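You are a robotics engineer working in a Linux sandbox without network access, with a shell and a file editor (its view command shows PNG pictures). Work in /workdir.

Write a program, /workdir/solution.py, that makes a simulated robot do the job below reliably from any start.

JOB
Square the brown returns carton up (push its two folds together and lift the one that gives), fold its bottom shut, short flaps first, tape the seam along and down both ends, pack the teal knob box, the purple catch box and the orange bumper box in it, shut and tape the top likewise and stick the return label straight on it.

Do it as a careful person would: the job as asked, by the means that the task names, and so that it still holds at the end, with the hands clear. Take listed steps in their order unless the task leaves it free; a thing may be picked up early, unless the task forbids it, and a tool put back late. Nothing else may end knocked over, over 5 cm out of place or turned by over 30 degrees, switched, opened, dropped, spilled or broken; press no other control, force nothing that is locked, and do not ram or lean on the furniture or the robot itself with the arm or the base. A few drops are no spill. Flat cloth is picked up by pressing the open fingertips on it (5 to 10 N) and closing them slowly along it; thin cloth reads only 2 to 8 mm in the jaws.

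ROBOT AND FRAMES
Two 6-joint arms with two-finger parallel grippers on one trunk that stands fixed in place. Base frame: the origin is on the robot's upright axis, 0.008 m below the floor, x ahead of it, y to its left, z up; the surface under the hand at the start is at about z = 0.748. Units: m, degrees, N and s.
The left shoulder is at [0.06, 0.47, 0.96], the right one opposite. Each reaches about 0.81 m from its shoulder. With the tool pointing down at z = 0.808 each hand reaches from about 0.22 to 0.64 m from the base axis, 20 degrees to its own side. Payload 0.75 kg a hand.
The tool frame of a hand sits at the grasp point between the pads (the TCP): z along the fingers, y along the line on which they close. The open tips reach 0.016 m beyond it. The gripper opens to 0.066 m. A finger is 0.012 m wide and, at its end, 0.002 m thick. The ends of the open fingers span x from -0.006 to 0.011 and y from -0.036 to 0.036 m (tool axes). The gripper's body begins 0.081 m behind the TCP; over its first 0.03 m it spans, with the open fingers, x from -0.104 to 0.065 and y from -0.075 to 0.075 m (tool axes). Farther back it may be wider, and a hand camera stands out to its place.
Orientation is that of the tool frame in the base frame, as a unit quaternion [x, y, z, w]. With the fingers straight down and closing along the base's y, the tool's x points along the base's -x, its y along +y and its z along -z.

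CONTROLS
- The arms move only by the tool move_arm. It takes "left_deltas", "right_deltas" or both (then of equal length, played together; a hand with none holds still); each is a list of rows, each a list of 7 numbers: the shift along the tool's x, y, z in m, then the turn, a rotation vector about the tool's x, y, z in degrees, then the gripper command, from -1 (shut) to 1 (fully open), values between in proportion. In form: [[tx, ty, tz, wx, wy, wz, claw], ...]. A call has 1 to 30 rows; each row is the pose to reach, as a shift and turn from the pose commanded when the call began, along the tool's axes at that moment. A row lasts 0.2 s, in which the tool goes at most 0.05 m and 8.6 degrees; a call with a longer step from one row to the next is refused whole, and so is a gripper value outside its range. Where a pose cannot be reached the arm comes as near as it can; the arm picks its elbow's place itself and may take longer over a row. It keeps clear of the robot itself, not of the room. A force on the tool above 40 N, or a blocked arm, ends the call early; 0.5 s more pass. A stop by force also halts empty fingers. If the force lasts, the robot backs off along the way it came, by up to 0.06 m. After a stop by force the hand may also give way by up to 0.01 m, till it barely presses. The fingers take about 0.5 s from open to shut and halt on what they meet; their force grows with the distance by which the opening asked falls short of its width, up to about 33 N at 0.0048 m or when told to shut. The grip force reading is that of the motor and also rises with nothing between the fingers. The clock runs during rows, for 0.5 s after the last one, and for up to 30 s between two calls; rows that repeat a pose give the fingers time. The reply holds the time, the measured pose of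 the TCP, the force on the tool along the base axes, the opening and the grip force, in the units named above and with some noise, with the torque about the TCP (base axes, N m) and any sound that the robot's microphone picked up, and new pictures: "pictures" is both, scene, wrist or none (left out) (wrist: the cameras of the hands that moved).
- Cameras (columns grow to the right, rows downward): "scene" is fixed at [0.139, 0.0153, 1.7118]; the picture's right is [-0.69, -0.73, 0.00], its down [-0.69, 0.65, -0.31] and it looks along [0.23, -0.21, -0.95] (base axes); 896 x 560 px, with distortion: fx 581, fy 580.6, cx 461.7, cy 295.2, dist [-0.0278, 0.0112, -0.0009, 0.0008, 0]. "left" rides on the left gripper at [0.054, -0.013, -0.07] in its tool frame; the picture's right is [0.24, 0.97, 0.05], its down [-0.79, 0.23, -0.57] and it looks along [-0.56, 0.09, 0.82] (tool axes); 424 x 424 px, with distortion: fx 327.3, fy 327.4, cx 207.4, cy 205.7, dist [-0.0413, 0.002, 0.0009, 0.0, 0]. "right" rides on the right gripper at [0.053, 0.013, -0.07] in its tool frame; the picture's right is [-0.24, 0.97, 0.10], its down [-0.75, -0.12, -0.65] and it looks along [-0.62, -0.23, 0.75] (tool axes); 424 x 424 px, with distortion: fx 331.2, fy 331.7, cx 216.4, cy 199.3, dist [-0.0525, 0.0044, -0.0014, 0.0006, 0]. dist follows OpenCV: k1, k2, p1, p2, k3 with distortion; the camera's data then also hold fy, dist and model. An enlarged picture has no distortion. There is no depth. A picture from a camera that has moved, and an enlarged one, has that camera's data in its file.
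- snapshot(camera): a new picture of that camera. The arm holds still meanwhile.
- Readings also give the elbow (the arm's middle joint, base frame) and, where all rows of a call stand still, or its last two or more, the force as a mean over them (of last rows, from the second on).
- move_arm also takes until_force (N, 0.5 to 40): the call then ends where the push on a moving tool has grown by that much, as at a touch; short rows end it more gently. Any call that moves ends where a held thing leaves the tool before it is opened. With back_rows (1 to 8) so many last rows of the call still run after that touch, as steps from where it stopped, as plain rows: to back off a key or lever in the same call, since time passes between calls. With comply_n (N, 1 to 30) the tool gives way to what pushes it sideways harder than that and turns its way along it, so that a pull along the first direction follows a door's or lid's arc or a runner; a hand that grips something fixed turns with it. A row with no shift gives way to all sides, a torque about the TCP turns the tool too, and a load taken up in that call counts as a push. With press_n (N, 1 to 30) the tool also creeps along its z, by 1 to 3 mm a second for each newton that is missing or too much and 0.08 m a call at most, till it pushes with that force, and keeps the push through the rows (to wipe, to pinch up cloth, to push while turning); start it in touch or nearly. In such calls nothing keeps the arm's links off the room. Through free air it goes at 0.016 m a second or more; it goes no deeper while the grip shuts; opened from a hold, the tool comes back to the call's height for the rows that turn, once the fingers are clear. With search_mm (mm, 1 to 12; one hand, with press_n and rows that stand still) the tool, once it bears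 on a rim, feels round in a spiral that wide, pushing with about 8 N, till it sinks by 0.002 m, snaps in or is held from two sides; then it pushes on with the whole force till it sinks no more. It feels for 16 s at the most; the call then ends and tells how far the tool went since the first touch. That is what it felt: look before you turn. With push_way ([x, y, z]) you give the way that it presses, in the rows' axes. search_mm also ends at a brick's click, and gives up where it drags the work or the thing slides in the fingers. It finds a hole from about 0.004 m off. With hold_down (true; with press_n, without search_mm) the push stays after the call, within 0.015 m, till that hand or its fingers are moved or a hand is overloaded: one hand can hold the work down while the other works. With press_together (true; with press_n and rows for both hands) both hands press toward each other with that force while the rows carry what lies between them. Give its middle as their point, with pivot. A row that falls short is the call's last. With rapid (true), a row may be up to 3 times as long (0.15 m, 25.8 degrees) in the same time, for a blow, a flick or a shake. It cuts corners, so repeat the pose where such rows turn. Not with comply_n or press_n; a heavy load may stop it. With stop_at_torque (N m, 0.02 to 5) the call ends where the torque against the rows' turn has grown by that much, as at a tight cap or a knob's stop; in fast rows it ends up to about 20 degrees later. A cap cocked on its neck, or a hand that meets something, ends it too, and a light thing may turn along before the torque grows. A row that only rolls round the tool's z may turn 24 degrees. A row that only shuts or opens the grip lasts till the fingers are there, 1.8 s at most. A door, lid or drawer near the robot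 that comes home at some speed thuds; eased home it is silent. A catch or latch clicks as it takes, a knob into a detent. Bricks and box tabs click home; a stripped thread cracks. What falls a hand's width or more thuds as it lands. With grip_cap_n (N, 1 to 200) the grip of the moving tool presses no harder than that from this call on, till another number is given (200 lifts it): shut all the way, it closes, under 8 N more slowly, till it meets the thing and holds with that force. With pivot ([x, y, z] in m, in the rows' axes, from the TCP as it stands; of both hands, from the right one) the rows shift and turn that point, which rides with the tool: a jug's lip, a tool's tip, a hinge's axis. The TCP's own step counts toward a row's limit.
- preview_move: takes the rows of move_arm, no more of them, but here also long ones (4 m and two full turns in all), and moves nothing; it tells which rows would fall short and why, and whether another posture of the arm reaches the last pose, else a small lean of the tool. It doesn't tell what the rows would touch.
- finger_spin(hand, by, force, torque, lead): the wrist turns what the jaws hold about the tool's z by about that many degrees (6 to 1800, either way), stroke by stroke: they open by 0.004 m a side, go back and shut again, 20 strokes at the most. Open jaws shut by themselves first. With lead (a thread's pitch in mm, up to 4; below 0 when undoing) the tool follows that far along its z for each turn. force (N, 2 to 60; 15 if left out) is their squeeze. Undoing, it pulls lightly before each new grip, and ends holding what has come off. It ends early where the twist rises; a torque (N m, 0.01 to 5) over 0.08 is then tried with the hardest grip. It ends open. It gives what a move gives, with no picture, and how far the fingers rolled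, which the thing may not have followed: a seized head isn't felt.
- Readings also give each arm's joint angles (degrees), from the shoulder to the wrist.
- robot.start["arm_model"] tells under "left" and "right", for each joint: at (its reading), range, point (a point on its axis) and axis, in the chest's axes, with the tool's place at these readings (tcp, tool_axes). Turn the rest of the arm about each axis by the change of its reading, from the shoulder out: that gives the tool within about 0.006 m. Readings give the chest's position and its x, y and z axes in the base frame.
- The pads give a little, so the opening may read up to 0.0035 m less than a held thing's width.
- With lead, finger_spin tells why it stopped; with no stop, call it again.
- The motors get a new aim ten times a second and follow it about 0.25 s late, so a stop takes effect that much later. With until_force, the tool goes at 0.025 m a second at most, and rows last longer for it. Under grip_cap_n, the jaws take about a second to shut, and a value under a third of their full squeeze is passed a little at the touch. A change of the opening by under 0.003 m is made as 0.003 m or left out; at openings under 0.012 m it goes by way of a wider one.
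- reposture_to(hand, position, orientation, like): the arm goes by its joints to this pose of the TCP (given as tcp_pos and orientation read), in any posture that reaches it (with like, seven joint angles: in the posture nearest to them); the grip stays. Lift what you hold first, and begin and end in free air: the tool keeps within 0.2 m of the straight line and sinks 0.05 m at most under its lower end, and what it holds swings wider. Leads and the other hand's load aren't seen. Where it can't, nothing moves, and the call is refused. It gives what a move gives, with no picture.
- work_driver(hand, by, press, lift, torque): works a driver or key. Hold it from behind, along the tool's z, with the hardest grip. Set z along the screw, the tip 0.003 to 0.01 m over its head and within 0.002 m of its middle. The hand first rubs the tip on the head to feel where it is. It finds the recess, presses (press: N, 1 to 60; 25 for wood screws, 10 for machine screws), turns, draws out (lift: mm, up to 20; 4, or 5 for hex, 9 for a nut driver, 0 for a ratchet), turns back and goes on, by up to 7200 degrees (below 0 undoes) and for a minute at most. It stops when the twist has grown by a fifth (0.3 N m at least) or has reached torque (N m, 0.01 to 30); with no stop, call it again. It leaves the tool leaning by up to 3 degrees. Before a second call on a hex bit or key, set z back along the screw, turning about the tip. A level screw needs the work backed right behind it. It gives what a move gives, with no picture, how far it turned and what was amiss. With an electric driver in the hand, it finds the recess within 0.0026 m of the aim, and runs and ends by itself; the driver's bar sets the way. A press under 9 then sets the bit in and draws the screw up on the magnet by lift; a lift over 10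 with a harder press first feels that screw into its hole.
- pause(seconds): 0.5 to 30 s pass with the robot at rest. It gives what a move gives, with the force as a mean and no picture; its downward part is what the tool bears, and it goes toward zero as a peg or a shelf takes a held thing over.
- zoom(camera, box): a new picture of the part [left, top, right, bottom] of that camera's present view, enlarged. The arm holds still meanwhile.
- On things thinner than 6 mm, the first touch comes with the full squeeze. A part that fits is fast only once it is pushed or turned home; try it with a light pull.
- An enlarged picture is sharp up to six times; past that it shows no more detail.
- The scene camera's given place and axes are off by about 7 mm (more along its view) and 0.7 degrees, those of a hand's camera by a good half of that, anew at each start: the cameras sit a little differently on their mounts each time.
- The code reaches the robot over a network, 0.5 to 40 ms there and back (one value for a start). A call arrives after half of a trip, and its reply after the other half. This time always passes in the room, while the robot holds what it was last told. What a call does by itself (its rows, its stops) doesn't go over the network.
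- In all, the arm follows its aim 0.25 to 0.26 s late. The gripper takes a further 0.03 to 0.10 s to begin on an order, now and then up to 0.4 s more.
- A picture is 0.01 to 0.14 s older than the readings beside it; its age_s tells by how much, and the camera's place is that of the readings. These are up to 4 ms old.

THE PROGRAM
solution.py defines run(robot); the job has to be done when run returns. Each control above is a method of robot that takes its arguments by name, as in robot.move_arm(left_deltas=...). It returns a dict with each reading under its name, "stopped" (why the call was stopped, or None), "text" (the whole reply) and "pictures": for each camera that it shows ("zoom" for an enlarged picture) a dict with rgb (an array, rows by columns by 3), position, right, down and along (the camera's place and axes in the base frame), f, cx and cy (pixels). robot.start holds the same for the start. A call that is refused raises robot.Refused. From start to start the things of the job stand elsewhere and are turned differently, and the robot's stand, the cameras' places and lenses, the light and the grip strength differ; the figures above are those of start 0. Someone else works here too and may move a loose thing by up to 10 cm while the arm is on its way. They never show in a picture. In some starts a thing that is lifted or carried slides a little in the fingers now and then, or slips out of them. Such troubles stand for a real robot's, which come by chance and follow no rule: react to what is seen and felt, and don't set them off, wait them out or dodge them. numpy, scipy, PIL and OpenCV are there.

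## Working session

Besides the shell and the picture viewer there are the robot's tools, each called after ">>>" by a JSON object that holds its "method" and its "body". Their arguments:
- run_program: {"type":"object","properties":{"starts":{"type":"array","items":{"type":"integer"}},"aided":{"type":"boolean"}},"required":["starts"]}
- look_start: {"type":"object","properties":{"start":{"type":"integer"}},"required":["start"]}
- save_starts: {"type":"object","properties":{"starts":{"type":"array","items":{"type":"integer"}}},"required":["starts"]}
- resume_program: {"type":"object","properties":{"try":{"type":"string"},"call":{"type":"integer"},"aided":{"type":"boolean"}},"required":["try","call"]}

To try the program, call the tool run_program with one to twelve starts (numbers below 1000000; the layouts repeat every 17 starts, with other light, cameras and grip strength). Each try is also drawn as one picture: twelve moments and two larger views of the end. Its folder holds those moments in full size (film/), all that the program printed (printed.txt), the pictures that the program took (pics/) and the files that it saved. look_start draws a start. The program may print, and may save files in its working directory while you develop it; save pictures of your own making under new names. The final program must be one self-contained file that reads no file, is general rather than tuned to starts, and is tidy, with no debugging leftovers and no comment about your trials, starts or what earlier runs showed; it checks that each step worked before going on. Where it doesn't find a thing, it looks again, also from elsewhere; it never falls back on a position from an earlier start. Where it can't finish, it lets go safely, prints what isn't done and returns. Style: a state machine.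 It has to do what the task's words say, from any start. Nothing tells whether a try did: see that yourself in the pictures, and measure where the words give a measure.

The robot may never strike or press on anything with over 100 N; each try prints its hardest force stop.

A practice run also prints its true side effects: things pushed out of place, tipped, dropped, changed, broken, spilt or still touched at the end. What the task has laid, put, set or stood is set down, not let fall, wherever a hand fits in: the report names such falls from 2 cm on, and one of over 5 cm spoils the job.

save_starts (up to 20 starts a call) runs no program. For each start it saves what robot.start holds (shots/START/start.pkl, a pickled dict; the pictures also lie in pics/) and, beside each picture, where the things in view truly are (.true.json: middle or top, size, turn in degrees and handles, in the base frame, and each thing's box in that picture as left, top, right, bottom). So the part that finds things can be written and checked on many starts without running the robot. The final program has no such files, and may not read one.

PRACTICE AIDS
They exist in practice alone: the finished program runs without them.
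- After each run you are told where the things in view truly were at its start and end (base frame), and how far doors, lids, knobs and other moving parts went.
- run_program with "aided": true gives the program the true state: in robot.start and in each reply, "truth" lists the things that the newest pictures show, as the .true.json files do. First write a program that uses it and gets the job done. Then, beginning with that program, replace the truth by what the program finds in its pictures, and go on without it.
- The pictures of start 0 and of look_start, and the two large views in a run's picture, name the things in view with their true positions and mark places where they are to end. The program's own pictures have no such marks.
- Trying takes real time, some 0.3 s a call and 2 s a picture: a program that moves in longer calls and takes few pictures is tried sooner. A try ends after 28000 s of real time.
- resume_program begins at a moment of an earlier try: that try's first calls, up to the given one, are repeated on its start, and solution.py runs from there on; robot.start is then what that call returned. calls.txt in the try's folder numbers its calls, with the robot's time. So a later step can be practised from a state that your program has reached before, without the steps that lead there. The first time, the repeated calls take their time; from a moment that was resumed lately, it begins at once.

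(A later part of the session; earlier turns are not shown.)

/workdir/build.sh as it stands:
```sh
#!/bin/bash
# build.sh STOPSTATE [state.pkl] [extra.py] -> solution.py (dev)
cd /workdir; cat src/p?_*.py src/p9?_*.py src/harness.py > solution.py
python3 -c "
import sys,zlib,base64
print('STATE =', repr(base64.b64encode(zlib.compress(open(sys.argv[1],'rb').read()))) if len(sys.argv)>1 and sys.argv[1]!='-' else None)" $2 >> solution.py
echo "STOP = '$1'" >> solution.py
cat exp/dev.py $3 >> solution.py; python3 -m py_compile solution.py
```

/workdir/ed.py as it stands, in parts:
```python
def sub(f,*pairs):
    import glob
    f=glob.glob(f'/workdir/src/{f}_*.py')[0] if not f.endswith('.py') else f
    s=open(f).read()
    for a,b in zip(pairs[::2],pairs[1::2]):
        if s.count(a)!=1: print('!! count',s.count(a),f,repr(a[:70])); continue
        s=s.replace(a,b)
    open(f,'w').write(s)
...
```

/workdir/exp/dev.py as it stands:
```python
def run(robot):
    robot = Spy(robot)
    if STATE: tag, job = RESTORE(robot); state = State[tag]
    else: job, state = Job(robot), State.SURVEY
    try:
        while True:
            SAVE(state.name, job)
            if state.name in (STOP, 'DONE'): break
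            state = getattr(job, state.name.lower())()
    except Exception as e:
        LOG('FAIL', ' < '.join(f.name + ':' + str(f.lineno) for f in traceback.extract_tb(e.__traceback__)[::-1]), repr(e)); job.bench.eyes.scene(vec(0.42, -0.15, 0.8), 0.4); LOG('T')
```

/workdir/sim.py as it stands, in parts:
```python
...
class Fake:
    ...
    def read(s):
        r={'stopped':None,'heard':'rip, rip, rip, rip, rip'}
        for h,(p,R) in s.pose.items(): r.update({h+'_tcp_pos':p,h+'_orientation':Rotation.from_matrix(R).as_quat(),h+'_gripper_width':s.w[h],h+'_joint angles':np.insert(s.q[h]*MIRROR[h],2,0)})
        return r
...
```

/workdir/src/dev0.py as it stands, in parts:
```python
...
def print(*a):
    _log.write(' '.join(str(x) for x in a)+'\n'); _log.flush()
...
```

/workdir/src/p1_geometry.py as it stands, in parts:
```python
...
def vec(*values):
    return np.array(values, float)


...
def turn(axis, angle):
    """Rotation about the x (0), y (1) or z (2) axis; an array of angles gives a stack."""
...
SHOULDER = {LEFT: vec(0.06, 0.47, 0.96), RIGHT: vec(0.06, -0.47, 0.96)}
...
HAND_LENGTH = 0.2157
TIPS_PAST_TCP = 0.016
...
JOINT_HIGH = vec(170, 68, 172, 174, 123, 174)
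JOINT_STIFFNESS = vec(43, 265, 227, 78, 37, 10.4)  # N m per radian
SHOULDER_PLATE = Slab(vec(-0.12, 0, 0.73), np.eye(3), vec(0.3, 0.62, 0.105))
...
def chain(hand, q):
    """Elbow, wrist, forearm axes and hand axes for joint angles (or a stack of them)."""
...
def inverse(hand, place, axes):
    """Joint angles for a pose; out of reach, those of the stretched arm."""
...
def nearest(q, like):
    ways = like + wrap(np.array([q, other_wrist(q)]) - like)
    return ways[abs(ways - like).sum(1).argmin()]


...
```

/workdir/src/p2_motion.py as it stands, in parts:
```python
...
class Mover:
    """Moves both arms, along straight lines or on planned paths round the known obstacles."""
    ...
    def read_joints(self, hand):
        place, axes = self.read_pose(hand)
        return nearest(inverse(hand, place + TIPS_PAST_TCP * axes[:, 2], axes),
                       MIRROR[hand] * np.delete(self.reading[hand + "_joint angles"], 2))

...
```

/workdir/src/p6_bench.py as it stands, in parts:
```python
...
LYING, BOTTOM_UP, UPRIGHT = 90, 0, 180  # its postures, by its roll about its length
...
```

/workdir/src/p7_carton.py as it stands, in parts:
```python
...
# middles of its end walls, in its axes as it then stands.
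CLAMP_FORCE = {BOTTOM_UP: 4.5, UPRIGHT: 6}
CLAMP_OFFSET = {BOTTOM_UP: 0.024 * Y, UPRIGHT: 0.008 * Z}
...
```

>>> {"method": "resume_program", "body": {"try": "059_start17", "call": 28}}

```text
start 17: the program ran to its end; ended at 273 s after 97 calls; force stops 0; side effects: none; picture: runs/061_start17/film.png
truly, at the start (base frame, m): brown returns carton middle [0.357, -0.201, 0.75], turned -76.0 degrees; teal knob box middle [0.276, 0.021, 0.766], turned 25.0 degrees; brown returns carton inside top [0.313, -0.212, 0.826], turned -76.0 degrees; purple catch box middle [0.389, 0.064, 0.765], turned 85.0 degrees; orange bumper box middle [0.256, 0.129, 0.763], turned 48.0 degrees; return label middle [0.53, 0.081, 0.823], turned -108.0 degrees; brown returns carton back wall middle [0.393, -0.346, 0.759], turned to 178.0 degrees (shut 90.0, open 0.0); brown returns carton back top flap middle [0.479, -0.325, 0.759], turned to 0.0 degrees (shut 90.0, open 0.0); brown returns carton back bottom flap middle [0.307, -0.368, 0.759], turned to 0.0 degrees (shut 90.0, open 0.0); red tape gun middle [0.535, -0.559, 0.777], turned 21.0 degrees; carton leaflet middle [0.675, -0.238, 0.88], turned -84.0 degrees; brown returns carton front top flap middle [0.443, -0.179, 0.75], turned to 0.0 degrees (shut 90.0, open 0.0); door panel middle [0.26, 0.218, 0.763], turned 4.0 degrees; brown returns carton left wall middle [0.348, -0.167, 0.756], turned to 2.0 degrees (shut 90.0, open 0.0); brown returns carton left bottom flap middle [0.266, -0.188, 0.756], turned to 0.0 degrees (shut 90.0, open 0.0); brown returns carton front bottom flap middle [0.27, -0.223, 0.75], turned to 0.0 degrees (shut 90.0, open 0.0)
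truly, at the end (base frame, m): brown returns carton middle [0.339, -0.22, 0.75], turned -68.0 degrees; teal knob box middle [0.276, 0.021, 0.766], turned 25.0 degrees; brown returns carton inside top [0.298, -0.237, 0.826], turned -68.0 degrees; purple catch box middle [0.389, 0.064, 0.765], turned 85.0 degrees; orange bumper box middle [0.256, 0.129, 0.763], turned 48.0 degrees; return label middle [0.53, 0.081, 0.823], turned -108.0 degrees; brown returns carton back wall middle [0.395, -0.36, 0.759], turned to 178.0 degrees (shut 90.0, open 0.0); brown returns carton back top flap middle [0.477, -0.327, 0.759], turned to 0.0 degrees (shut 90.0, open 0.0); brown returns carton back bottom flap middle [0.312, -0.393, 0.759], turned to 0.0 degrees (shut 90.0, open 0.0); brown returns carton front top flap middle [0.422, -0.188, 0.75], turned to 0.0 degrees (shut 90.0, open 0.0); brown returns carton left wall middle [0.326, -0.188, 0.756], turned to 2.0 degrees (shut 90.0, open 0.0); brown returns carton front bottom flap middle [0.257, -0.253, 0.75], turned to -0.0 degrees (shut 90.0, open 0.0); brown returns carton left top flap middle [0.405, -0.156, 0.756], turned to 0.0 degrees (shut 90.0, open 0.0); brown returns carton left bottom flap middle [0.247, -0.219, 0.756], turned to 0.0 degrees (shut 90.0, open 0.0); red tape gun middle [0.535, -0.559, 0.777], turned 21.0 degrees; carton leaflet middle [0.675, -0.238, 0.88], turned -84.0 degrees
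truly, parts that move: brown returns carton back wall turns from 90 (shut) to 0 (open) degrees: 178 at the start, 178 to 178 on the way, 178 at the end; brown returns carton back top flap turns from 90 (shut) to 0 (open) degrees: 0 at the start, 0 to 0 on the way, 0 at the end; brown returns carton back bottom flap turns from 90 (shut) to 0 (open) degrees: 0 at the start, 0 to 0 on the way, 0 at the end; brown returns carton front top flap turns from 90 (shut) to 0 (open) degrees: 0 at the start, 0 to 0 on the way, 0 at the end; brown returns carton left wall turns from 90 (shut) to 0 (open) degrees: 2 at the start, 2 to 2 on the way, 2 at the end; brown returns carton left bottom flap turns from 90 (shut) to 0 (open) degrees: 0 at the start, 0 to 0 on the way, 0 at the end; brown returns carton front bottom flap turns from 90 (shut) to 0 (open) degrees: 0 at the start, 0 to 0 on the way, -0 at the end; brown returns carton left top flap turns from 90 (shut) to 0 (open) degrees: 0 at the start, 0 to 0 on the way, 0 at the end
```

```bash
cd /workdir && ./L
```

```text
## runs/061_start17
[28 44] ==== STATE OPEN_UP
[33 58] 90 0 -1 dz -1.2 fz 17.9 slid 0.9 0.5 k 0.285 mu>= 0.375
[38 69] 80 0 -1 dz -1.3 fz 13.2 slid 2.8 1.7 k 0.296 mu>= 0.381
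[43 80] 70 0 -1 dz -1.6 fz 13.5 slid 0.4 -0.3 k 0.305 mu>= 0.397
[48 92] 60 0 -1 dz -1.6 fz 16.1 slid 0.8 0.4 k 0.306 mu>= 0.402
[53 103] 45 0 -1 dz -1.7 fz 16.7 slid 0.4 0.5 k 0.289 mu>= 0.387
[58 117] 105 0 -1 dz -1.8 fz 20.2 slid -0.6 -1.1 k 0.269 mu>= 0.353
[63 128] 115 0 -1 dz -1.8 fz 20.4 slid 1.6 1 k 0.262 mu>= 0.343
[68 141] 60 0 1 dz -1.2 fz 15.8 slid 0.7 -2.4 k 0.306 mu>= 0.368
[73 153] 60 45 -1 dz -1.6 fz 12.1 slid 2.9 -1.1 k 0.306 mu>= 0.356
[78 164] 75 45 -1 dz -1.4 fz 13.1 slid 1.1 -0.6 k 0.301 mu>= 0.38
[83 176] 78 90 -1 dz -1.2 fz 13.5 slid 0.9 -0.4 k 0.298 mu>= 0.382
[88 188] 68 90 -1 dz -1.4 fz 14.8 slid 0.2 -0.8 k 0.306 mu>= 0.395
[93 199] 60 90 -1 dz -1.5 fz 13.5 slid 1.8 -0.8 k 0.305 mu>= 0.374
[98 210] 52 90 -1 dz -1.8 fz 16.4 slid 0.3 -1.1 k 0.299 mu>= 0.381
[103 221] 42 90 -1 dz -1.9 fz 18.1 slid -0 -1.3 k 0.283 mu>= 0.362
[108 233] 55 90 1 dz -2.2 fz 12.3 slid -0.5 -1.3 k 0.304 mu>= 0.395
[113 244] 70 90 1 dz -1.7 fz 13.9 slid 0.9 -1.2 k 0.304 mu>= 0.379
[119 262] 55 -90 -1 dz -1.7 fz 15.3 slid -0.5 -1.7 k 0.302 mu>= 0.387
[124 273] 70 -90 -1 dz -1.5 fz 13.7 slid 0.7 -1.5 k 0.305 mu>= 0.378
[124 273] FAIL _t:2098 < run:2073 Setback('x')
[125 273] T
```

```bash
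cd /workdir; cut -c1-150 runs/058_start0/readings.txt | tail -16; ./P 0 3 520 87 89 91; tail -3 runs/058_start0/calls.txt | cut -c1-300; cat runs/058_start0/printed.txt | head
```

```text
[0, [0.1712, 0.0837, 1.0732], [1.2, -1.6, -4.9], 0.066, [0.284, -0.3651, 1.1007], [0.9, 0.8, -3.8], 0.066]
[64, [0.3106, -0.0259, 0.9196], [0.8, -2.5, 3.9], 0.066, [0.3889, -0.3567, 0.9304], [0.4, -0.1, 3.8], 0.0]
[68, [0.3227, -0.0661, 0.8498], [-3.0, 11.4, 1.2], 0.0658, [0.3784, -0.3187, 0.8629], [4.6, -8.0, 0.2], 0.0]
[70, [0.3204, -0.0663, 0.8628], [3.9, -1.2, -8.5], 0.0658, [0.3766, -0.3186, 0.8741], [3.2, -7.0, -6.6], 0.0]
[72, [0.3199, -0.0659, 0.8765], [3.4, -1.6, -8.2], 0.0658, [0.3779, -0.3175, 0.8889], [1.4, -6.6, -6.5], 0.0]
[74, [0.3192, -0.0661, 0.8889], [4.5, -0.9, -8.8], 0.0658, [0.3781, -0.3177, 0.9023], [1.6, -6.0, -6.7], 0.0]
[76, [0.3195, -0.0661, 0.9018], [3.3, 0.0, -6.9], 0.0658, [0.3785, -0.3174, 0.9165], [2.1, -6.7, -6.6], 0.0]
[78, [0.3195, -0.0668, 0.9141], [3.2, 0.3, -8.2], 0.0658, [0.3794, -0.3176, 0.931], [1.4, -6.3, -7.0], 0.0]
[80, [0.3207, -0.0665, 0.9283], [4.8, -0.5, -7.4], 0.0658, [0.3789, -0.3176, 0.9451], [2.7, -7.1, -5.9], 0.0]
[82, [0.3225, -0.0662, 0.9352], [-0.2, 4.1, 2.2], 0.0658, [0.3832, -0.3166, 0.9488], [-0.8, -7.1, -4.3], 0.0]
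[84, [0.3259, -0.0639, 0.9337], [-2.2, 6.5, 3.1], 0.0658, [0.3871, -0.3142, 0.9541], [-6.6, -6.2, 0.5], 0.0]
[86, [0.3284, -0.0625, 0.9342], [-5.3, 11.1, 3.4], 0.0658, [0.3905, -0.3125, 0.9543], [-5.8, -5.4, -0.2], 0.0]
[88, [0.3329, -0.0615, 0.9389], [-4.1, 11.5, 4.0], 0.0658, [0.395, -0.3111, 0.9574], [-6.4, -5.5, 0.5], 0.0]
[90, [0.3334, -0.0641, 0.9455], [-4.6, 6.3, 4.0], 0.066, [0.391, -0.2972, 0.9609], [-7.2, 0.8, -0.1], 0.0]
[92, [0.3342, -0.0647, 0.9489], [-3.5, 7.4, 4.4], 0.066, [0.3956, -0.2956, 0.9632], [-8.2, -0.4, 0.8], 0.0]
92 152.0 s move_arm
93 152.0 s zoom
94 152.0 s zoom
```

View /workdir/v/a.jpg

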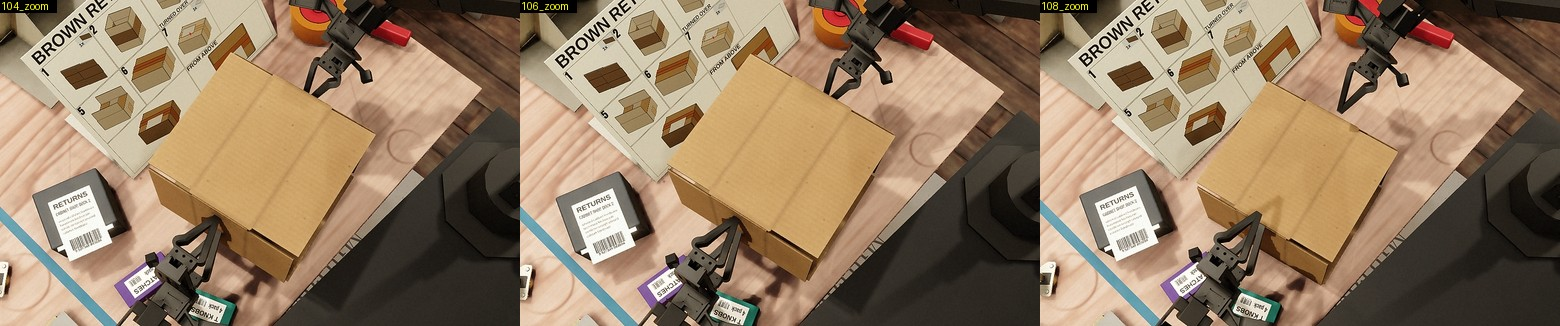

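```bash
cd /workdir && for s in 4 7; do tail -3 runs/059_start$s/readings.txt | cut -c1-150; done; grep "^\[3[4-8]\|^\[5[02-5]" runs/059_start1/readings.txt | tail -4| cut -c1-150; ./P 7 2 780 64 66; cp v/a.jpg v/b.jpg; ./P 4 2 780 64 66; python3 -c "
import cv2,numpy as np
cv2.imwrite('v/a.jpg',np.vstack([cv2.imread('v/a.jpg'),cv2.imread('v/b.jpg')]))"
```

```text
[63, [0.2741, 0.0922, 0.7599], [-6.3, 11.5, 12.2], 0.0, [0.4532, -0.2588, 0.7705], [-1.5, -1.2, 1.9], 0.0201]
[65, [0.2645, 0.081, 0.7621], [-5.8, 14.4, 1.7], 0.0, [0.4504, -0.2607, 0.77], [9.3, -19.8, -0.2], 0.0197]
[67, [0.2627, 0.0798, 0.7622], [0.0, 0.1, 0.3], 0.0, [0.4529, -0.2588, 0.7839], [1.6, 0.5, 3.4], 0.0201]
[62, [0.4027, 0.0605, 0.7536], [-4.9, 4.3, 5.2], 0.0, [0.5403, -0.3152, 0.7541], [-4.6, -0.6, 3.5], 0.0195]
[63, [0.4067, 0.0545, 0.754], [-6.3, 6.2, 3.6], 0.0, [0.5387, -0.3092, 0.7534], [6.0, 0.7, 0.1], 0.0195]
[65, [0.4107, 0.0532, 0.755], [2.2, -0.4, 0.5], 0.0, [0.5324, -0.3118, 0.752], [-3.7, -1.1, 3.2], 0.0195]
[50, [0.4298, -0.0454, 0.751], [-13.7, 16.5, 8.4], 0.0, [0.3906, -0.443, 0.757], [1.5, 0.1, 1.6], 0.0203]
[52, [0.4341, -0.0472, 0.7523], [11.5, 11.0, -3.1], 0.0, [0.3851, -0.4423, 0.7575], [-0.2, -22.7, 2.5], 0.0203]
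[54, [0.4336, -0.048, 0.7528], [11.2, 10.5, -4.5], 0.0, [0.3851, -0.4408, 0.7741], [1.5, -21.7, -5.4], 0.0203]
[55, [0.4312, -0.0478, 0.7513], [17.0, 1.9, -5.6], 0.0, [0.3876, -0.434, 0.8004], [2.2, -15.9, -1.9], 0.0203]
```

View /workdir/v/a.jpg

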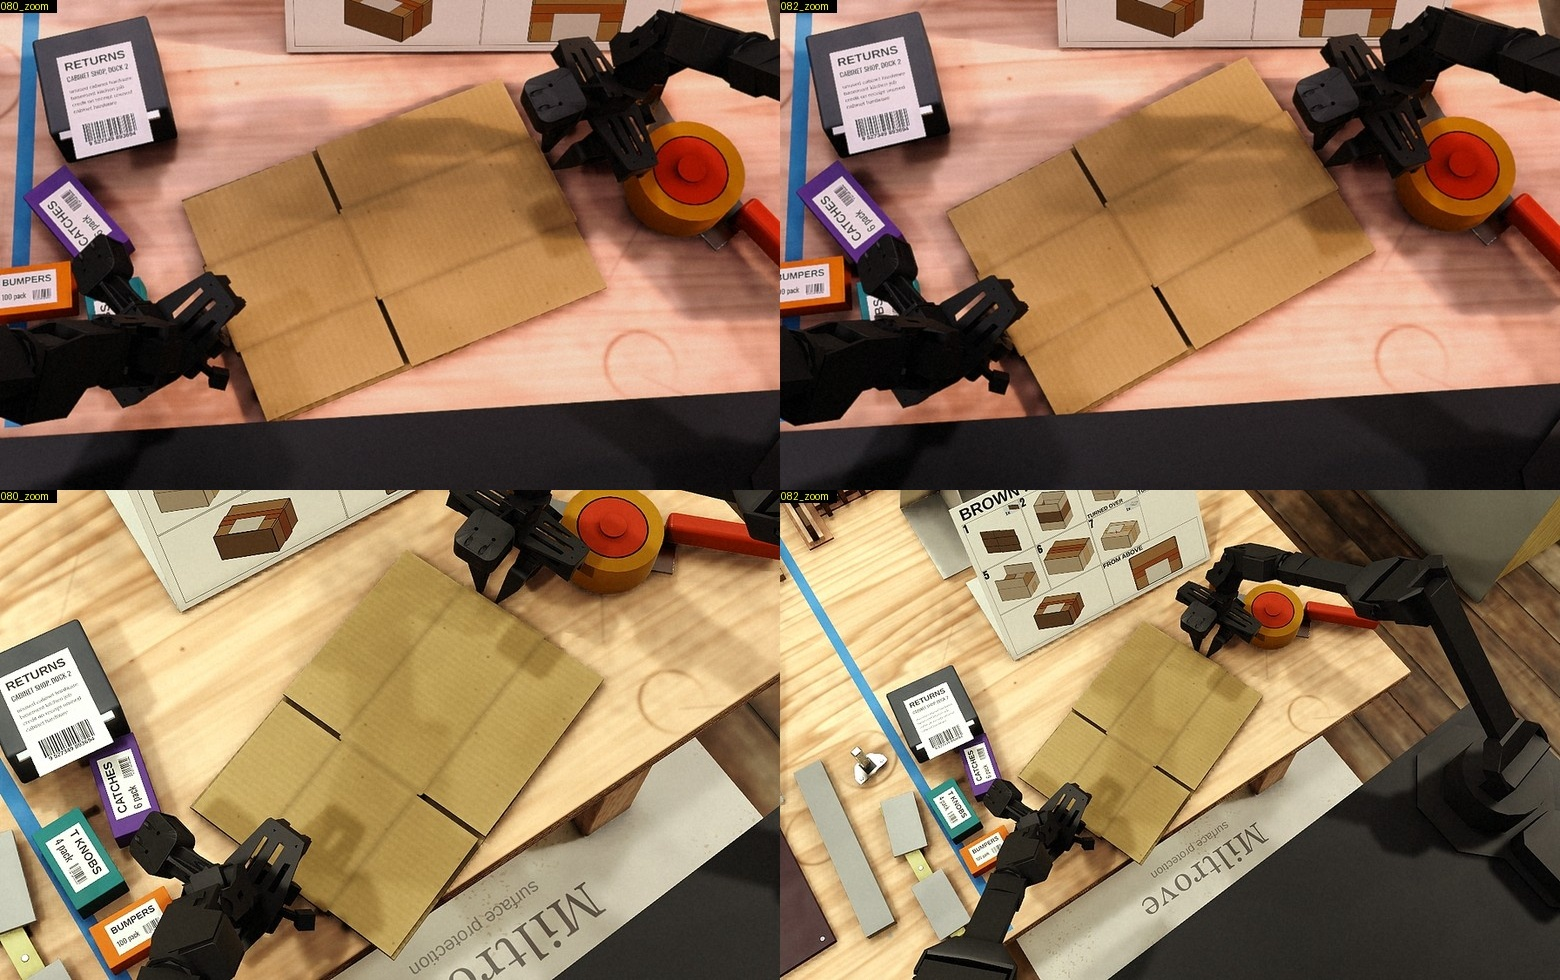

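```bash
cd /workdir && sed -n 3,12p runs/061_start17/readings.txt | python3 -c "
import sys,json
for l in sys.stdin:
    r=json.loads(l); print(r[0],r[4],r[5])"; ls runs/061_start17; head -c 600 runs/061_start17/calls.txt | tail -3
```

```text
30 [0.4116, -0.342, 0.7752] [-1.6, -0.3, 17.9]
31 [0.4115, -0.3416, 0.7752] [-0.7, -8.2, 17.9]
32 [0.4117, -0.3423, 0.7751] [-5.7, 6.1, 20.2]
33 [0.4129, -0.3411, 0.8074] [0.7, -0.1, -6.4]
34 [0.4097, -0.3413, 0.808] [7.7, 3.2, -4.3]
35 [0.4081, -0.3431, 0.7767] [4.2, 1.8, 13.2]
36 [0.4064, -0.3417, 0.7767] [0.5, -6.4, 14.2]
37 [0.4068, -0.3432, 0.7765] [-4.6, 7.5, 17.2]
38 [0.4095, -0.3422, 0.8071] [-0.1, -0.6, -6.7]
39 [0.4079, -0.3434, 0.8084] [7.3, 2.6, -4.9]
calls.txt
film
film.png
log.txt
pics
printed.txt
readings.txt
solution.py
state_028.pkl
31 52.7 s move_arm
32 54.8 s move_arm
33 58.0 s 
```

```bash
cd /workdir && cat >> src/harness.py <<'E'
_play = Mover.play
def _play2(s, steps, *a, **k):
    _play(s, steps, *a, **k)
    if 'left_moment' in s.reading:
        with open('kp.txt', 'a') as f:
            for h in steps:
                p, ax = s.arms[h].sent; qr = s.read_joints(h)
                f.write(json.dumps([h, nearest(inverse(h, p + TIPS_PAST_TCP * ax[:, 2], ax), qr), qr, s.reading[h + '_force'], s.reading[h + '_moment'], _T['n']], default=list) + '\n')
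Mover.play = _play2
E
python3 - <<'E'
from ed import *
sub('p1','vec(43, 265','vec(72, 265')
sub('p7','{BOTTOM_UP: 4.5, UPRIGHT: 6}','{BOTTOM_UP: 10, UPRIGHT: 10}')
E
./build.sh FOLD_SHORT -
```

```text
(no output)
```

>>> {"method": "run_program", "body": {"starts": [0,2,4,7], "aided": true}}

```text
start 0: the program ran to its end; ended at 133 s after 64 calls; force stops 0; side effects: none; picture: runs/062_start0/film.png
truly, at the start (base frame, m): brown returns carton middle [0.357, -0.201, 0.75], turned -76.0 degrees; teal knob box middle [0.276, 0.021, 0.766], turned 25.0 degrees; brown returns carton inside top [0.313, -0.212, 0.826], turned -76.0 degrees; purple catch box middle [0.389, 0.064, 0.765], turned 85.0 degrees; orange bumper box middle [0.256, 0.129, 0.763], turned 48.0 degrees; return label middle [0.53, 0.081, 0.823], turned -108.0 degrees; door panel middle [0.395, 0.228, 0.763], turned 4.0 degrees; door panel middle [0.26, 0.218, 0.763], turned 4.0 degrees; label feeder middle [0.554, 0.073, 0.785], turned -108.0 degrees; brown returns carton front bottom flap middle [0.27, -0.223, 0.75], turned to 0.0 degrees (shut 90.0, open 0.0); brown returns carton left bottom flap middle [0.266, -0.188, 0.756], turned to 0.0 degrees (shut 90.0, open 0.0); brown returns carton left wall middle [0.348, -0.167, 0.756], turned to 2.0 degrees (shut 90.0, open 0.0); brown returns carton back wall middle [0.393, -0.346, 0.759], turned to 178.0 degrees (shut 90.0, open 0.0); brown returns carton back bottom flap middle [0.307, -0.368, 0.759], turned to 0.0 degrees (shut 90.0, open 0.0); brown returns carton left top flap middle [0.43, -0.146, 0.756], turned to 0.0 degrees (shut 90.0, open 0.0); brown returns carton front top flap middle [0.443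, -0.179, 0.75], turned to 0.0 degrees (shut 90.0, open 0.0)
truly, at the end (base frame, m): brown returns carton middle [0.361, -0.215, 0.75], turned -75.0 degrees; teal knob box middle [0.276, 0.021, 0.766], turned 25.0 degrees; brown returns carton inside top [0.318, -0.226, 0.826], turned -75.0 degrees; purple catch box middle [0.389, 0.064, 0.765], turned 85.0 degrees; orange bumper box middle [0.256, 0.129, 0.763], turned 48.0 degrees; return label middle [0.53, 0.081, 0.823], turned -108.0 degrees; brown returns carton back bottom flap middle [0.314, -0.382, 0.759], turned to -0.0 degrees (shut 90.0, open 0.0); door panel middle [0.26, 0.218, 0.763], turned 4.0 degrees; brown returns carton back wall middle [0.4, -0.36, 0.759], turned to 178.0 degrees (shut 90.0, open 0.0); brown returns carton front bottom flap middle [0.275, -0.238, 0.75], turned to -0.0 degrees (shut 90.0, open 0.0); brown returns carton left bottom flap middle [0.27, -0.203, 0.756], turned to 0.0 degrees (shut 90.0, open 0.0); brown returns carton left wall middle [0.352, -0.181, 0.756], turned to 2.0 degrees (shut 90.0, open 0.0); brown returns carton back top flap middle [0.485, -0.337, 0.759], turned to 0.0 degrees (shut 90.0, open 0.0); door panel middle [0.395, 0.228, 0.763], turned 4.0 degrees; brown returns carton front top flap middle [0.447, -0.192, 0.75], turned to -0.0 degrees (shut 90.0, open 0.0); brown returns carton left top flap middle [0.434, -0.159, 0.756], turned to 0.0 degrees (shut 90.0, open 0.0)
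truly, parts that move: brown returns carton front bottom flap turns from 90 (shut) to 0 (open) degrees: 0 at the start, 0 to 0 on the way, -0 at the end; brown returns carton left bottom flap turns from 90 (shut) to 0 (open) degrees: 0 at the start, 0 to 0 on the way, 0 at the end; brown returns carton left wall turns from 90 (shut) to 0 (open) degrees: 2 at the start, 2 to 2.1 on the way, 2 at the end; brown returns carton back wall turns from 90 (shut) to 0 (open) degrees: 178 at the start, 177.9 to 178 on the way, 178 at the end; brown returns carton back bottom flap turns from 90 (shut) to 0 (open) degrees: 0 at the start, 0 to 0 on the way, -0 at the end; brown returns carton left top flap turns from 90 (shut) to 0 (open) degrees: 0 at the start, 0 to 0 on the way, 0 at the end; brown returns carton front top flap turns from 90 (shut) to 0 (open) degrees: 0 at the start, 0 to 0 on the way, -0 at the end; brown returns carton back top flap turns from 90 (shut) to 0 (open) degrees: 0 at the start, 0 to 0 on the way, 0 at the end

start 2: the program ran to its end; ended at 175 s after 85 calls; force stops 1, the hardest at 42 N; side effects: w return label is still touched; picture: runs/062_start2/film.png
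truly, at the start (base frame, m): brown returns carton middle [0.443, 0.002, 0.745], turned -88.0 degrees; teal knob box middle [0.247, 0.131, 0.761], turned -127.0 degrees; brown returns carton inside top [0.398, 0.0, 0.822], turned -88.0 degrees; purple catch box middle [0.381, 0.179, 0.76], turned -142.0 degrees; orange bumper box middle [0.232, 0.265, 0.758], turned 21.0 degrees; return label middle [0.503, 0.23, 0.818], turned -66.0 degrees; door panel middle [0.395, 0.372, 0.758], turned 7.0 degrees; brown returns carton back bottom flap middle [0.359, -0.151, 0.754], turned to 0.0 degrees (shut 90.0, open 0.0); label feeder middle [0.527, 0.24, 0.781], turned -66.0 degrees; press-in hinge middle [0.521, 0.408, 0.779], turned -41.0 degrees; brown returns carton front bottom flap middle [0.354, -0.001, 0.745], turned to 0.0 degrees (shut 90.0, open 0.0); brown returns carton back wall middle [0.448, -0.148, 0.754], turned to 178.0 degrees (shut 90.0, open 0.0); brown returns carton left bottom flap middle [0.357, 0.034, 0.752], turned to 0.0 degrees (shut 90.0, open 0.0); door panel middle [0.252, 0.357, 0.758], turned 10.0 degrees; plain stile middle [0.342, 0.469, 0.753], turned -172.0 degrees; brown returns carton left wall middle [0.441, 0.037, 0.752], turned to 2.0 degrees (shut 90.0, open 0.0)
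truly, at the end (base frame, m): brown returns carton middle [0.436, -0.024, 0.745], turned -91.0 degrees; teal knob box middle [0.247, 0.131, 0.761], turned -127.0 degrees; purple catch box middle [0.383, 0.18, 0.76], turned -173.0 degrees; orange bumper box middle [0.232, 0.265, 0.758], turned 21.0 degrees; return label middle [0.503, 0.23, 0.819], turned -66.0 degrees; brown returns carton right wall middle [0.434, -0.132, 0.822], turned to 92.7 degrees (shut 90.0, open 0.0); brown returns carton left wall middle [0.439, 0.092, 0.822], turned to 92.7 degrees (shut 90.0, open 0.0); brown returns carton right bottom flap middle [0.349, -0.13, 0.822], turned to -0.0 degrees (shut 90.0, open 0.0); brown returns carton right top flap middle [0.519, -0.134, 0.822], turned to 0.0 degrees (shut 90.0, open 0.0); brown returns carton left top flap middle [0.524, 0.09, 0.822], turned to -0.0 degrees (shut 90.0, open 0.0); brown returns carton left bottom flap middle [0.354, 0.093, 0.822], turned to 0.0 degrees (shut 90.0, open 0.0); brown returns carton back wall middle [0.437, -0.016, 0.899], turned to 87.3 degrees (shut 90.0, open 0.0); label feeder middle [0.527, 0.24, 0.781], turned -66.0 degrees; brown returns carton back top flap middle [0.525, -0.018, 0.899], turned to 0.0 degrees (shut 90.0, open 0.0); brown returns carton back bottom flap middle [0.348, -0.015, 0.899], turned to 0.0 degrees (shut 90.0, open 0.0); brown returns carton front bottom flap middle [0.348, -0.022, 0.746], turned to 1.3 degrees (shut 90.0, open 0.0)
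truly, parts that move: brown returns carton back bottom flap turns from 90 (shut) to 0 (open) degrees: 0 at the start, 0 to 0 on the way, 0 at the end; brown returns carton front bottom flap turns from 90 (shut) to 0 (open) degrees: 0 at the start, 0 to 1.7 on the way, 1.3 at the end; brown returns carton back wall turns from 90 (shut) to 0 (open) degrees: 178 at the start, 45 to 178 on the way, 87.3 at the end; brown returns carton left bottom flap turns from 90 (shut) to 0 (open) degrees: 0 at the start, 0 to 0 on the way, 0 at the end; brown returns carton left wall turns from 90 (shut) to 0 (open) degrees: 2 at the start, 2 to 135 on the way, 92.7 at the end; brown returns carton left top flap turns from 90 (shut) to 0 (open) degrees: 0 at the start, 0 to 0 on the way, -0 at the end; brown returns carton front top flap turns from 90 (shut) to 0 (open) degrees: 0 at the start, 0 to 0 on the way, 0 at the end; brown returns carton right bottom flap turns from 90 (shut) to 0 (open) degrees: -0 at the start, -0 to -0 on the way, -0 at the end

start 4: the program ran to its end; ended at 230 s after 115 calls; force stops 0; side effects: none; picture: runs/062_start4/film.png
truly, at the start (base frame, m): brown returns carton middle [0.31, -0.05, 0.745], turned -73.0 degrees; teal knob box middle [0.284, 0.172, 0.763], turned 9.0 degrees; brown returns carton inside top [0.268, -0.064, 0.822], turned -73.0 degrees; purple catch box middle [0.388, 0.172, 0.762], turned 98.0 degrees; orange bumper box middle [0.332, 0.28, 0.76], turned -87.0 degrees; return label middle [0.512, 0.198, 0.819], turned -79.0 degrees; brown returns carton left wall middle [0.3, -0.017, 0.752], turned to 2.0 degrees (shut 90.0, open 0.0); brown returns carton left top flap middle [0.381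, 0.009, 0.752], turned to 0.0 degrees (shut 90.0, open 0.0); brown returns carton front top flap middle [0.395, -0.023, 0.745], turned to 0.0 degrees (shut 90.0, open 0.0); brown returns carton back wall middle [0.355, -0.193, 0.754], turned to 178.0 degrees (shut 90.0, open 0.0); brown returns carton left bottom flap middle [0.219, -0.042, 0.752], turned to 0.0 degrees (shut 90.0, open 0.0); brown returns carton front bottom flap middle [0.226, -0.077, 0.745], turned to 0.0 degrees (shut 90.0, open 0.0); brown returns carton back top flap middle [0.44, -0.166, 0.754], turned to 0.0 degrees (shut 90.0, open 0.0); brown returns carton back bottom flap middle [0.271, -0.22, 0.754], turned to 0.0 degrees (shut 90.0, open 0.0); label feeder middle [0.537, 0.203, 0.781], turned -79.0 degrees; door panel middle [0.284, 0.373, 0.758], turned -9.0 degrees
truly, at the end (base frame, m): brown returns carton middle [0.328, -0.212, 0.87], turned -38.0 degrees; teal knob box middle [0.284, 0.189, 0.763], turned 9.0 degrees; brown returns carton inside top [0.375, -0.152, 0.915], turned -38.0 degrees; purple catch box middle [0.401, 0.231, 0.762], turned 38.0 degrees; orange bumper box middle [0.332, 0.28, 0.76], turned -87.0 degrees; return label middle [0.512, 0.198, 0.819], turned -79.0 degrees; brown returns carton front bottom flap middle [0.328, -0.212, 0.959], turned to 0.1 degrees (shut 90.0, open 0.0); brown returns carton right bottom flap middle [0.463, -0.22, 0.955], turned to 0.0 degrees (shut 90.0, open 0.0); brown returns carton left bottom flap middle [0.288, -0.083, 0.955], turned to 1.3 degrees (shut 90.0, open 0.0); brown returns carton back bottom flap middle [0.423, -0.09, 0.959], turned to -1.2 degrees (shut 90.0, open 0.0); brown returns carton right wall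 middle [0.463, -0.22, 0.87], turned to 90.2 degrees (shut 90.0, open 0.0); brown returns carton left wall middle [0.287, -0.082, 0.87], turned to 90.2 degrees (shut 90.0, open 0.0); brown returns carton back wall middle [0.422, -0.09, 0.87], turned to 89.8 degrees (shut 90.0, open 0.0); brown returns carton front top flap middle [0.328, -0.212, 0.781], turned to 0.4 degrees (shut 90.0, open 0.0); brown returns carton right top flap middle [0.463, -0.22, 0.785], turned to 0.0 degrees (shut 90.0, open 0.0); brown returns carton left top flap middle [0.287, -0.082, 0.785], turned to -0.0 degrees (shut 90.0, open 0.0)
truly, parts that move: brown returns carton left wall turns from 90 (shut) to 0 (open) degrees: 2 at the start, 2 to 135 on the way, 90.2 at the end; brown returns carton left top flap turns from 90 (shut) to 0 (open) degrees: 0 at the start, 0 to 0 on the way, -0 at the end; brown returns carton front top flap turns from 90 (shut) to 0 (open) degrees: 0 at the start, 0 to 0.4 on the way, 0.4 at the end; brown returns carton back wall turns from 90 (shut) to 0 (open) degrees: 178 at the start, 45 to 178 on the way, 89.8 at the end; brown returns carton left bottom flap turns from 90 (shut) to 0 (open) degrees: 0 at the start, 0 to 3.7 on the way, 1.3 at the end; brown returns carton front bottom flap turns from 90 (shut) to 0 (open) degrees: 0 at the start, 0 to 0.1 on the way, 0.1 at the end; brown returns carton back top flap turns from 90 (shut) to 0 (open) degrees: 0 at the start, 0 to 0 on the way, 0 at the end; brown returns carton back bottom flap turns from 90 (shut) to 0 (open) degrees: 0 at the start, -1.3 to 0 on the way, -1.2 at the end

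start 7: the program ran to its end; ended at 202 s after 93 calls; force stops 0; side effects: none; picture: runs/062_start7/film.png
truly, at the start (base frame, m): brown returns carton middle [0.413, -0.122, 0.738], turned -74.0 degrees; teal knob box middle [0.402, 0.063, 0.754], turned 118.0 degrees; brown returns carton inside top [0.371, -0.135, 0.815], turned -74.0 degrees; purple catch box middle [0.505, 0.095, 0.753], turned -105.0 degrees; orange bumper box middle [0.451, 0.188, 0.751], turned -95.0 degrees; return label middle [0.665, 0.141, 0.812], turned -98.0 degrees; brown returns carton left bottom flap middle [0.322, -0.113, 0.745], turned to 0.0 degrees (shut 90.0, open 0.0); brown returns carton front bottom flap middle [0.328, -0.148, 0.738], turned to 0.0 degrees (shut 90.0, open 0.0); brown returns carton left wall middle [0.403, -0.089, 0.745], turned to 2.0 degrees (shut 90.0, open 0.0); door panel middle [0.425, 0.292, 0.752], turned -2.0 degrees; brown returns carton back bottom flap middle [0.371, -0.291, 0.747], turned to 0.0 degrees (shut 90.0, open 0.0); brown returns carton left top flap middle [0.485, -0.065, 0.745], turned to 0.0 degrees (shut 90.0, open 0.0); brown returns carton back wall middle [0.456, -0.266, 0.747], turned to 178.0 degrees (shut 90.0, open 0.0); brown returns carton front top flap middle [0.499, -0.097, 0.738], turned to 0.0 degrees (shut 90.0, open 0.0); brown returns carton back top flap middle [0.541, -0.241, 0.747], turned to 0.0 degrees (shut 90.0, open 0.0); door panel middle [0.57, 0.275, 0.752], turned -16.0 degrees
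truly, at the end (base frame, m): brown returns carton middle [0.413, 0.027, 0.738], turned -75.0 degrees; teal knob box middle [0.541, 0.199, 0.754], turned 179.0 degrees; brown returns carton inside top [0.369, 0.015, 0.815], turned -75.0 degrees; purple catch box middle [0.579, 0.126, 0.753], turned -15.0 degrees; orange bumper box middle [0.448, 0.197, 0.751], turned -92.0 degrees; return label middle [0.665, 0.141, 0.812], turned -98.0 degrees; brown returns carton back bottom flap middle [0.36, -0.121, 0.818], turned to 0.0 degrees (shut 90.0, open 0.0); brown returns carton back wall middle [0.446, -0.098, 0.818], turned to 149.4 degrees (shut 90.0, open 0.0); brown returns carton right bottom flap middle [0.376, -0.165, 0.777], turned to -0.0 degrees (shut 90.0, open 0.0); brown returns carton right wall middle [0.458, -0.143, 0.777], turned to 30.6 degrees (shut 90.0, open 0.0); brown returns carton left bottom flap middle [0.318, 0.049, 0.78], turned to 0.0 degrees (shut 90.0, open 0.0); brown returns carton back top flap middle [0.532, -0.075, 0.818], turned to 0.0 degrees (shut 90.0, open 0.0); brown returns carton left wall middle [0.4, 0.072, 0.78], turned to 30.6 degrees (shut 90.0, open 0.0); brown returns carton right top flap middle [0.54, -0.121, 0.777], turned to -0.0 degrees (shut 90.0, open 0.0); brown returns carton front bottom flap middle [0.327, 0.004, 0.738], turned to 0.0 degrees (shut 90.0, open 0.0); door panel middle [0.425, 0.292, 0.752], turned -2.0 degrees
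truly, parts that move: brown returns carton left bottom flap turns from 90 (shut) to 0 (open) degrees: 0 at the start, 0 to 0 on the way, 0 at the end; brown returns carton front bottom flap turns from 90 (shut) to 0 (open) degrees: 0 at the start, 0 to 0 on the way, 0 at the end; brown returns carton left wall turns from 90 (shut) to 0 (open) degrees: 2 at the start, 2 to 77.2 on the way, 30.6 at the end; brown returns carton back bottom flap turns from 90 (shut) to 0 (open) degrees: 0 at the start, 0 to 0 on the way, 0 at the end; brown returns carton left top flap turns from 90 (shut) to 0 (open) degrees: 0 at the start, 0 to 0.3 on the way, 0.3 at the end; brown returns carton back wall turns from 90 (shut) to 0 (open) degrees: 178 at the start, 102.8 to 178 on the way, 149.4 at the end; brown returns carton front top flap turns from 90 (shut) to 0 (open) degrees: 0 at the start, 0 to 0.4 on the way, 0.4 at the end; brown returns carton back top flap turns from 90 (shut) to 0 (open) degrees: 0 at the start, 0 to 0 on the way, 0 at the end
```

```bash
cd /workdir && W=150 ./L OPEN_UP | grep -v "^\[[0-9 ]*\] t err\|STATE"
```

```text
## runs/062_start0
[32 74] find flat carton (0.356 -0.202 -76 0.750 1.000) 0.425 | [0.357, -0.201, 0.75] -76.0
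[35 77] T err [-1, 3, -2] [-1, 0, -1] | LW=2 RW=2 [0.357, -0.201, 0.75] y-76.0 t0
[37 79] T err [7, -3, 2] [-7, -4, 0] | LW=2 RW=2 [0.361, -0.202, 0.75] y-77.0 t0
[40 82] T err [-4, -20, 17] [-14, 24, 0] | LW=2 RW=2 [0.361, -0.215, 0.75] y-75.0 t0
[46 90] T err [-2, -2, 2] [-2, 4, -1] | LW=2 RW=2 [0.361, -0.215, 0.75] y-75.0 t0
[49 95] T err [0, 0, 0] [-6, 3, -7] | LW=2 RW=2 [0.361, -0.215, 0.75] y-75.0 t0
[53 99] T err [0, 1, 0] [-5, 2, -5] | LW=2 RW=2 [0.361, -0.215, 0.75] y-75.0 t0
[56 101] T err [0, 1, 0] [-5, 3, -3] | LW=2 RW=2 [0.361, -0.215, 0.75] y-75.0 t0
[63 131] carton (0.358 -0.217 -76 0.750 31 0 0 0 0) 0.268 0.268 | LW=2 RW=2 [0.361, -0.215, 0.75] y-75.0 t0
[63 131] FAIL square:1941 < run:2082 Setback('the carton is not square')
[64 131] T | LW=2 RW=2 [0.361, -0.215, 0.75] y-75.0 t0
## runs/062_start2
[48 107] find flat carton (0.439 -0.026 -88 0.745 1.000) 0.352 | [0.441, -0.025, 0.745] -88.0
[51 110] T err [0, 2, -1] [-1, 0, -3] | LW=2 RW=2 [0.442, -0.027, 0.745] y-88.0 t0
[53 112] T err [5, 1, 0] [-4, 1, -2] | LW=2 RW=2 [0.444, -0.027, 0.746] y-89.0 t0
[56 115] T err [5, -2, 2] [-2, -1, 0] | LW=19 RW=19 [0.444, -0.029, 0.746] y-90.0 t1
[62 123] T err [1, 1, -1] [12, -15, -3] | LW=78 RW=78 [0.441, -0.028, 0.746] y-89.0 t0
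[65 127] T err [-1, 0, -1] [4, -8, -2] | LW=81 RW=81 [0.441, -0.027, 0.745] y-89.0 t0
[69 131] T err [-1, 0, -1] [-2, 2, 1] | FB=2 LW=116 RW=116 [0.44, -0.027, 0.747] y-89.0 t2
[72 134] T err [-1, 0, -1] [0, 4, 4] | LW=135 RW=135 [0.438, -0.021, 0.745] y-91.0 t0
[79 164] carton (0.433 -0.023 -91 0.745 93 0 0 0 0) 0.416 0.416 | LW=93 RW=93 [0.436, -0.024, 0.745] y-91.0 t0
[79 164] spot (0.350 -0.180 -37 0.745)
[83 172] carton (0.434 -0.022 -91 0.745 94 0 0 0 0) 0.41 0.41 | LW=93 RW=93 [0.436, -0.024, 0.745] y-91.0 t0
[84 175]   !! {'stopped': 'stopped in row 6 (left hand): the force on the tool passed its limit at 42 N (the readings are from after the stop); the co
[84 175] FAIL play:368 < _play2:2065 < go:394 < go:1470 < carry:1472 < set_up:1917 < stand_up:1945 < run:2082 Setback('the move was stopped: stopped i
[85 175] T | LW=93 RW=93 [0.436, -0.024, 0.745] y-91.0 t0
## runs/062_start4
[61 136] find flat carton (0.345 -0.008 -71 0.743 1.000) 0.402 | [0.341, -0.011, 0.745] -72.0
[64 140] T err [-1, 2, 0] [-4, -1, -3] | LW=2 RW=2 [0.341, -0.011, 0.745] y-72.0 t0
[66 142] T err [-8, -9, 3] [-6, -4, -3] | LW=2 RW=2 [0.342, -0.012, 0.747] y-65.0 t1
[69 145] T err [-9, -11, 3] [-3, -1, 2] | LW=20 RW=20 [0.342, -0.012, 0.747] y-64.0 t1
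[75 153] T err [-4, -3, 0] [8, -8, -2] | LW=78 RW=78 [0.352, -0.001, 0.746] y-61.0 t1
[78 158] T err [0, 2, 0] [6, -9, -4] | LW=78 RW=78 [0.352, -0.001, 0.745] y-62.0 t0
[82 163] T err [0, 2, 0] [-9, 7, -3] | LW=118 RW=118 [0.36, -0.001, 0.745] y-60.0 t0
[85 165] T err [0, 2, 0] [4, 1, 3] | LB=3 LW=135 RW=135 [0.375, 0.004, 0.745] y-62.0 t0
[92 196] carton (0.375 0.006 -62 0.743 93 0 0 0 0) 0.373 0.383 | LW=93 RW=93 [0.373, 0.001, 0.745] y-63.0 t0
[92 196] spot (0.382 -0.148 -37 0.743)
[96 203] carton (0.376 0.006 -62 0.743 93 0 0 0 0) 0.357 0.357 | LW=93 RW=93 [0.373, 0.001, 0.745] y-63.0 t0
[100 210] T err [-1, -1, 2] [-5, -1, -1] | LW=83 RW=83 [0.362, 0.017, 0.829] y-63.0 t1
[102 213] T err [-1, 0, -2] [-6, 0, 2] | LW=89 RW=89 [0.373, -0.151, 0.846] y-63.0 t1
[104 216] T err [-2, -1, 1] [-5, -1, 0] | LW=90 RW=90 [0.324, -0.178, 0.87] y-64.0 t45
[106 218] T err [-1, -1, 0] [-4, 0, 2] | LW=90 RW=90 [0.306, -0.188, 0.922] y-63.0 t90
[108 220] T err [2, 1, 3] [-5, -4, 0] | LW=92 RW=92 [0.328, -0.214, 0.902] y-39.0 t89
[110 222] T err [-1, 1, 0] [-5, -2, 1] | LW=91 RW=91 [0.327, -0.213, 0.872] y-39.0 t90
[115 230] carton (0.382 -0.146 -37 0.743 90 0.986 -0.953 0.335 -0.514) 0.361 0.361 | LW=90 RW=90 [0.328, -0.212, 0.87] y-38.0 t90
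## runs/062_start7
[61 142] find flat carton (0.438 -0.060 -74 0.738 1.000) 0.428 | [0.442, -0.06, 0.738] -74.0
[64 146] T err [0, 0, -1] [-2, 1, -3] | LW=2 RW=2 [0.442, -0.06, 0.738] y-74.0 t0
[66 148] T err [5, -3, 1] [-8, -3, -5] | LW=2 RW=2 [0.448, -0.061, 0.739] y-73.0 t1
[69 151] T err [4, -4, 0] [-5, -1, 0] | LW=19 RW=19 [0.449, -0.061, 0.739] y-72.0 t0
[75 159] T err [-2, -1, -1] [7, -11, -3] | LW=77 RW=77 [0.443, -0.058, 0.739] y-73.0 t0
[78 164] T err [0, 0, -1] [5, -11, -5] | LW=77 RW=77 [0.443, -0.057, 0.738] y-73.0 t0
[82 168] T err [0, 0, -1] [-6, 5, -8] | LW=31 RW=31 [0.413, 0.027, 0.738] y-75.0 t0
[85 170] T err [0, 0, -1] [-7, 4, -7] | LW=31 RW=31 [0.413, 0.027, 0.738] y-75.0 t0
[92 200] carton (0.408 0.027 -75 0.738 30 0 0 0 0) 0.383 0.383 | LW=31 RW=31 [0.413, 0.027, 0.738] y-75.0 t0
[92 200] FAIL square:1941 < run:2082 Setback('the carton is not square')
[93 200] T | LW=31 RW=31 [0.413, 0.027, 0.738] y-75.0 t0
```

```bash
cd /workdir && cat > exp/kp.py <<'E'
import sys,glob,json,numpy as np
exec(open('src/p1_geometry.py').read())
np.set_printoptions(precision=2,suppress=True)
for f in sorted(glob.glob('runs/062*/kp.txt')):
  for H in HANDS:
    E=[];T=[]
    for l in open(f):
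        h,qc,qr,F,M,n=json.loads(l)
        if h!=H: continue
        q=np.array(qr); 
        if abs(q[4])<15: continue
        elbow,wrist,fa,axes=chain(h,q); p=wrist+(HAND_LENGTH-TIPS_PAST_TCP)*axes[:,2]
        d=np.array([Z,fa[:,1],fa[:,1],fa[:,0],fa@turn(0,q[3])@Y,axes[:,2]]); o=np.array([SHOULDER[h],SHOULDER[h],elbow,wrist,wrist,wrist])
        T.append(-(np.cross(d,p-o)@F+d@M)); E.append(np.radians(np.array(qc)-q))
    E=np.array(E);T=np.array(T)
    out=[]
    for j in range(6):
        A=np.c_[E[:,j],np.ones(len(E))]; c=np.linalg.lstsq(A,T[:,j],rcond=None)[0]; out.append(f'{c[0]:6.1f} r{np.corrcoef(E[:,j],T[:,j])[0,1]:.2f}')
    print(f[5:16],H[0],len(E),*out)
E
python3 exp/kp.py
```

```text
062_start0/ l 21   71.7 r0.43   75.5 r0.77  200.6 r0.70   21.5 r0.49  122.8 r0.71    2.8 r0.34
062_start0/ r 28   76.7 r0.88   60.4 r0.69  204.6 r0.87   35.8 r0.65  103.7 r0.49   -1.4 r-0.17
062_start2/ l 31   67.4 r0.90   98.7 r0.75  198.4 r0.79   30.1 r0.58   87.7 r0.34    5.6 r0.55
062_start2/ r 31   61.3 r0.90  150.7 r0.87  193.5 r0.72   54.3 r0.64   61.4 r0.32   -1.7 r-0.13
062_start4/ l 40   39.2 r0.48  104.8 r0.78  194.2 r0.82   -3.2 r-0.07   28.4 r0.14    1.8 r0.25
062_start4/ r 41   65.3 r0.93  128.1 r0.83  161.9 r0.71   60.0 r0.72  127.3 r0.62    2.1 r0.31
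062_start7/ l 39   64.0 r0.60   88.3 r0.84  225.6 r0.80   18.4 r0.43  106.7 r0.37    2.9 r0.35
062_start7/ r 30   71.7 r0.94   91.7 r0.56  263.3 r0.75   65.1 r0.86  199.9 r0.52    2.8 r0.30
```

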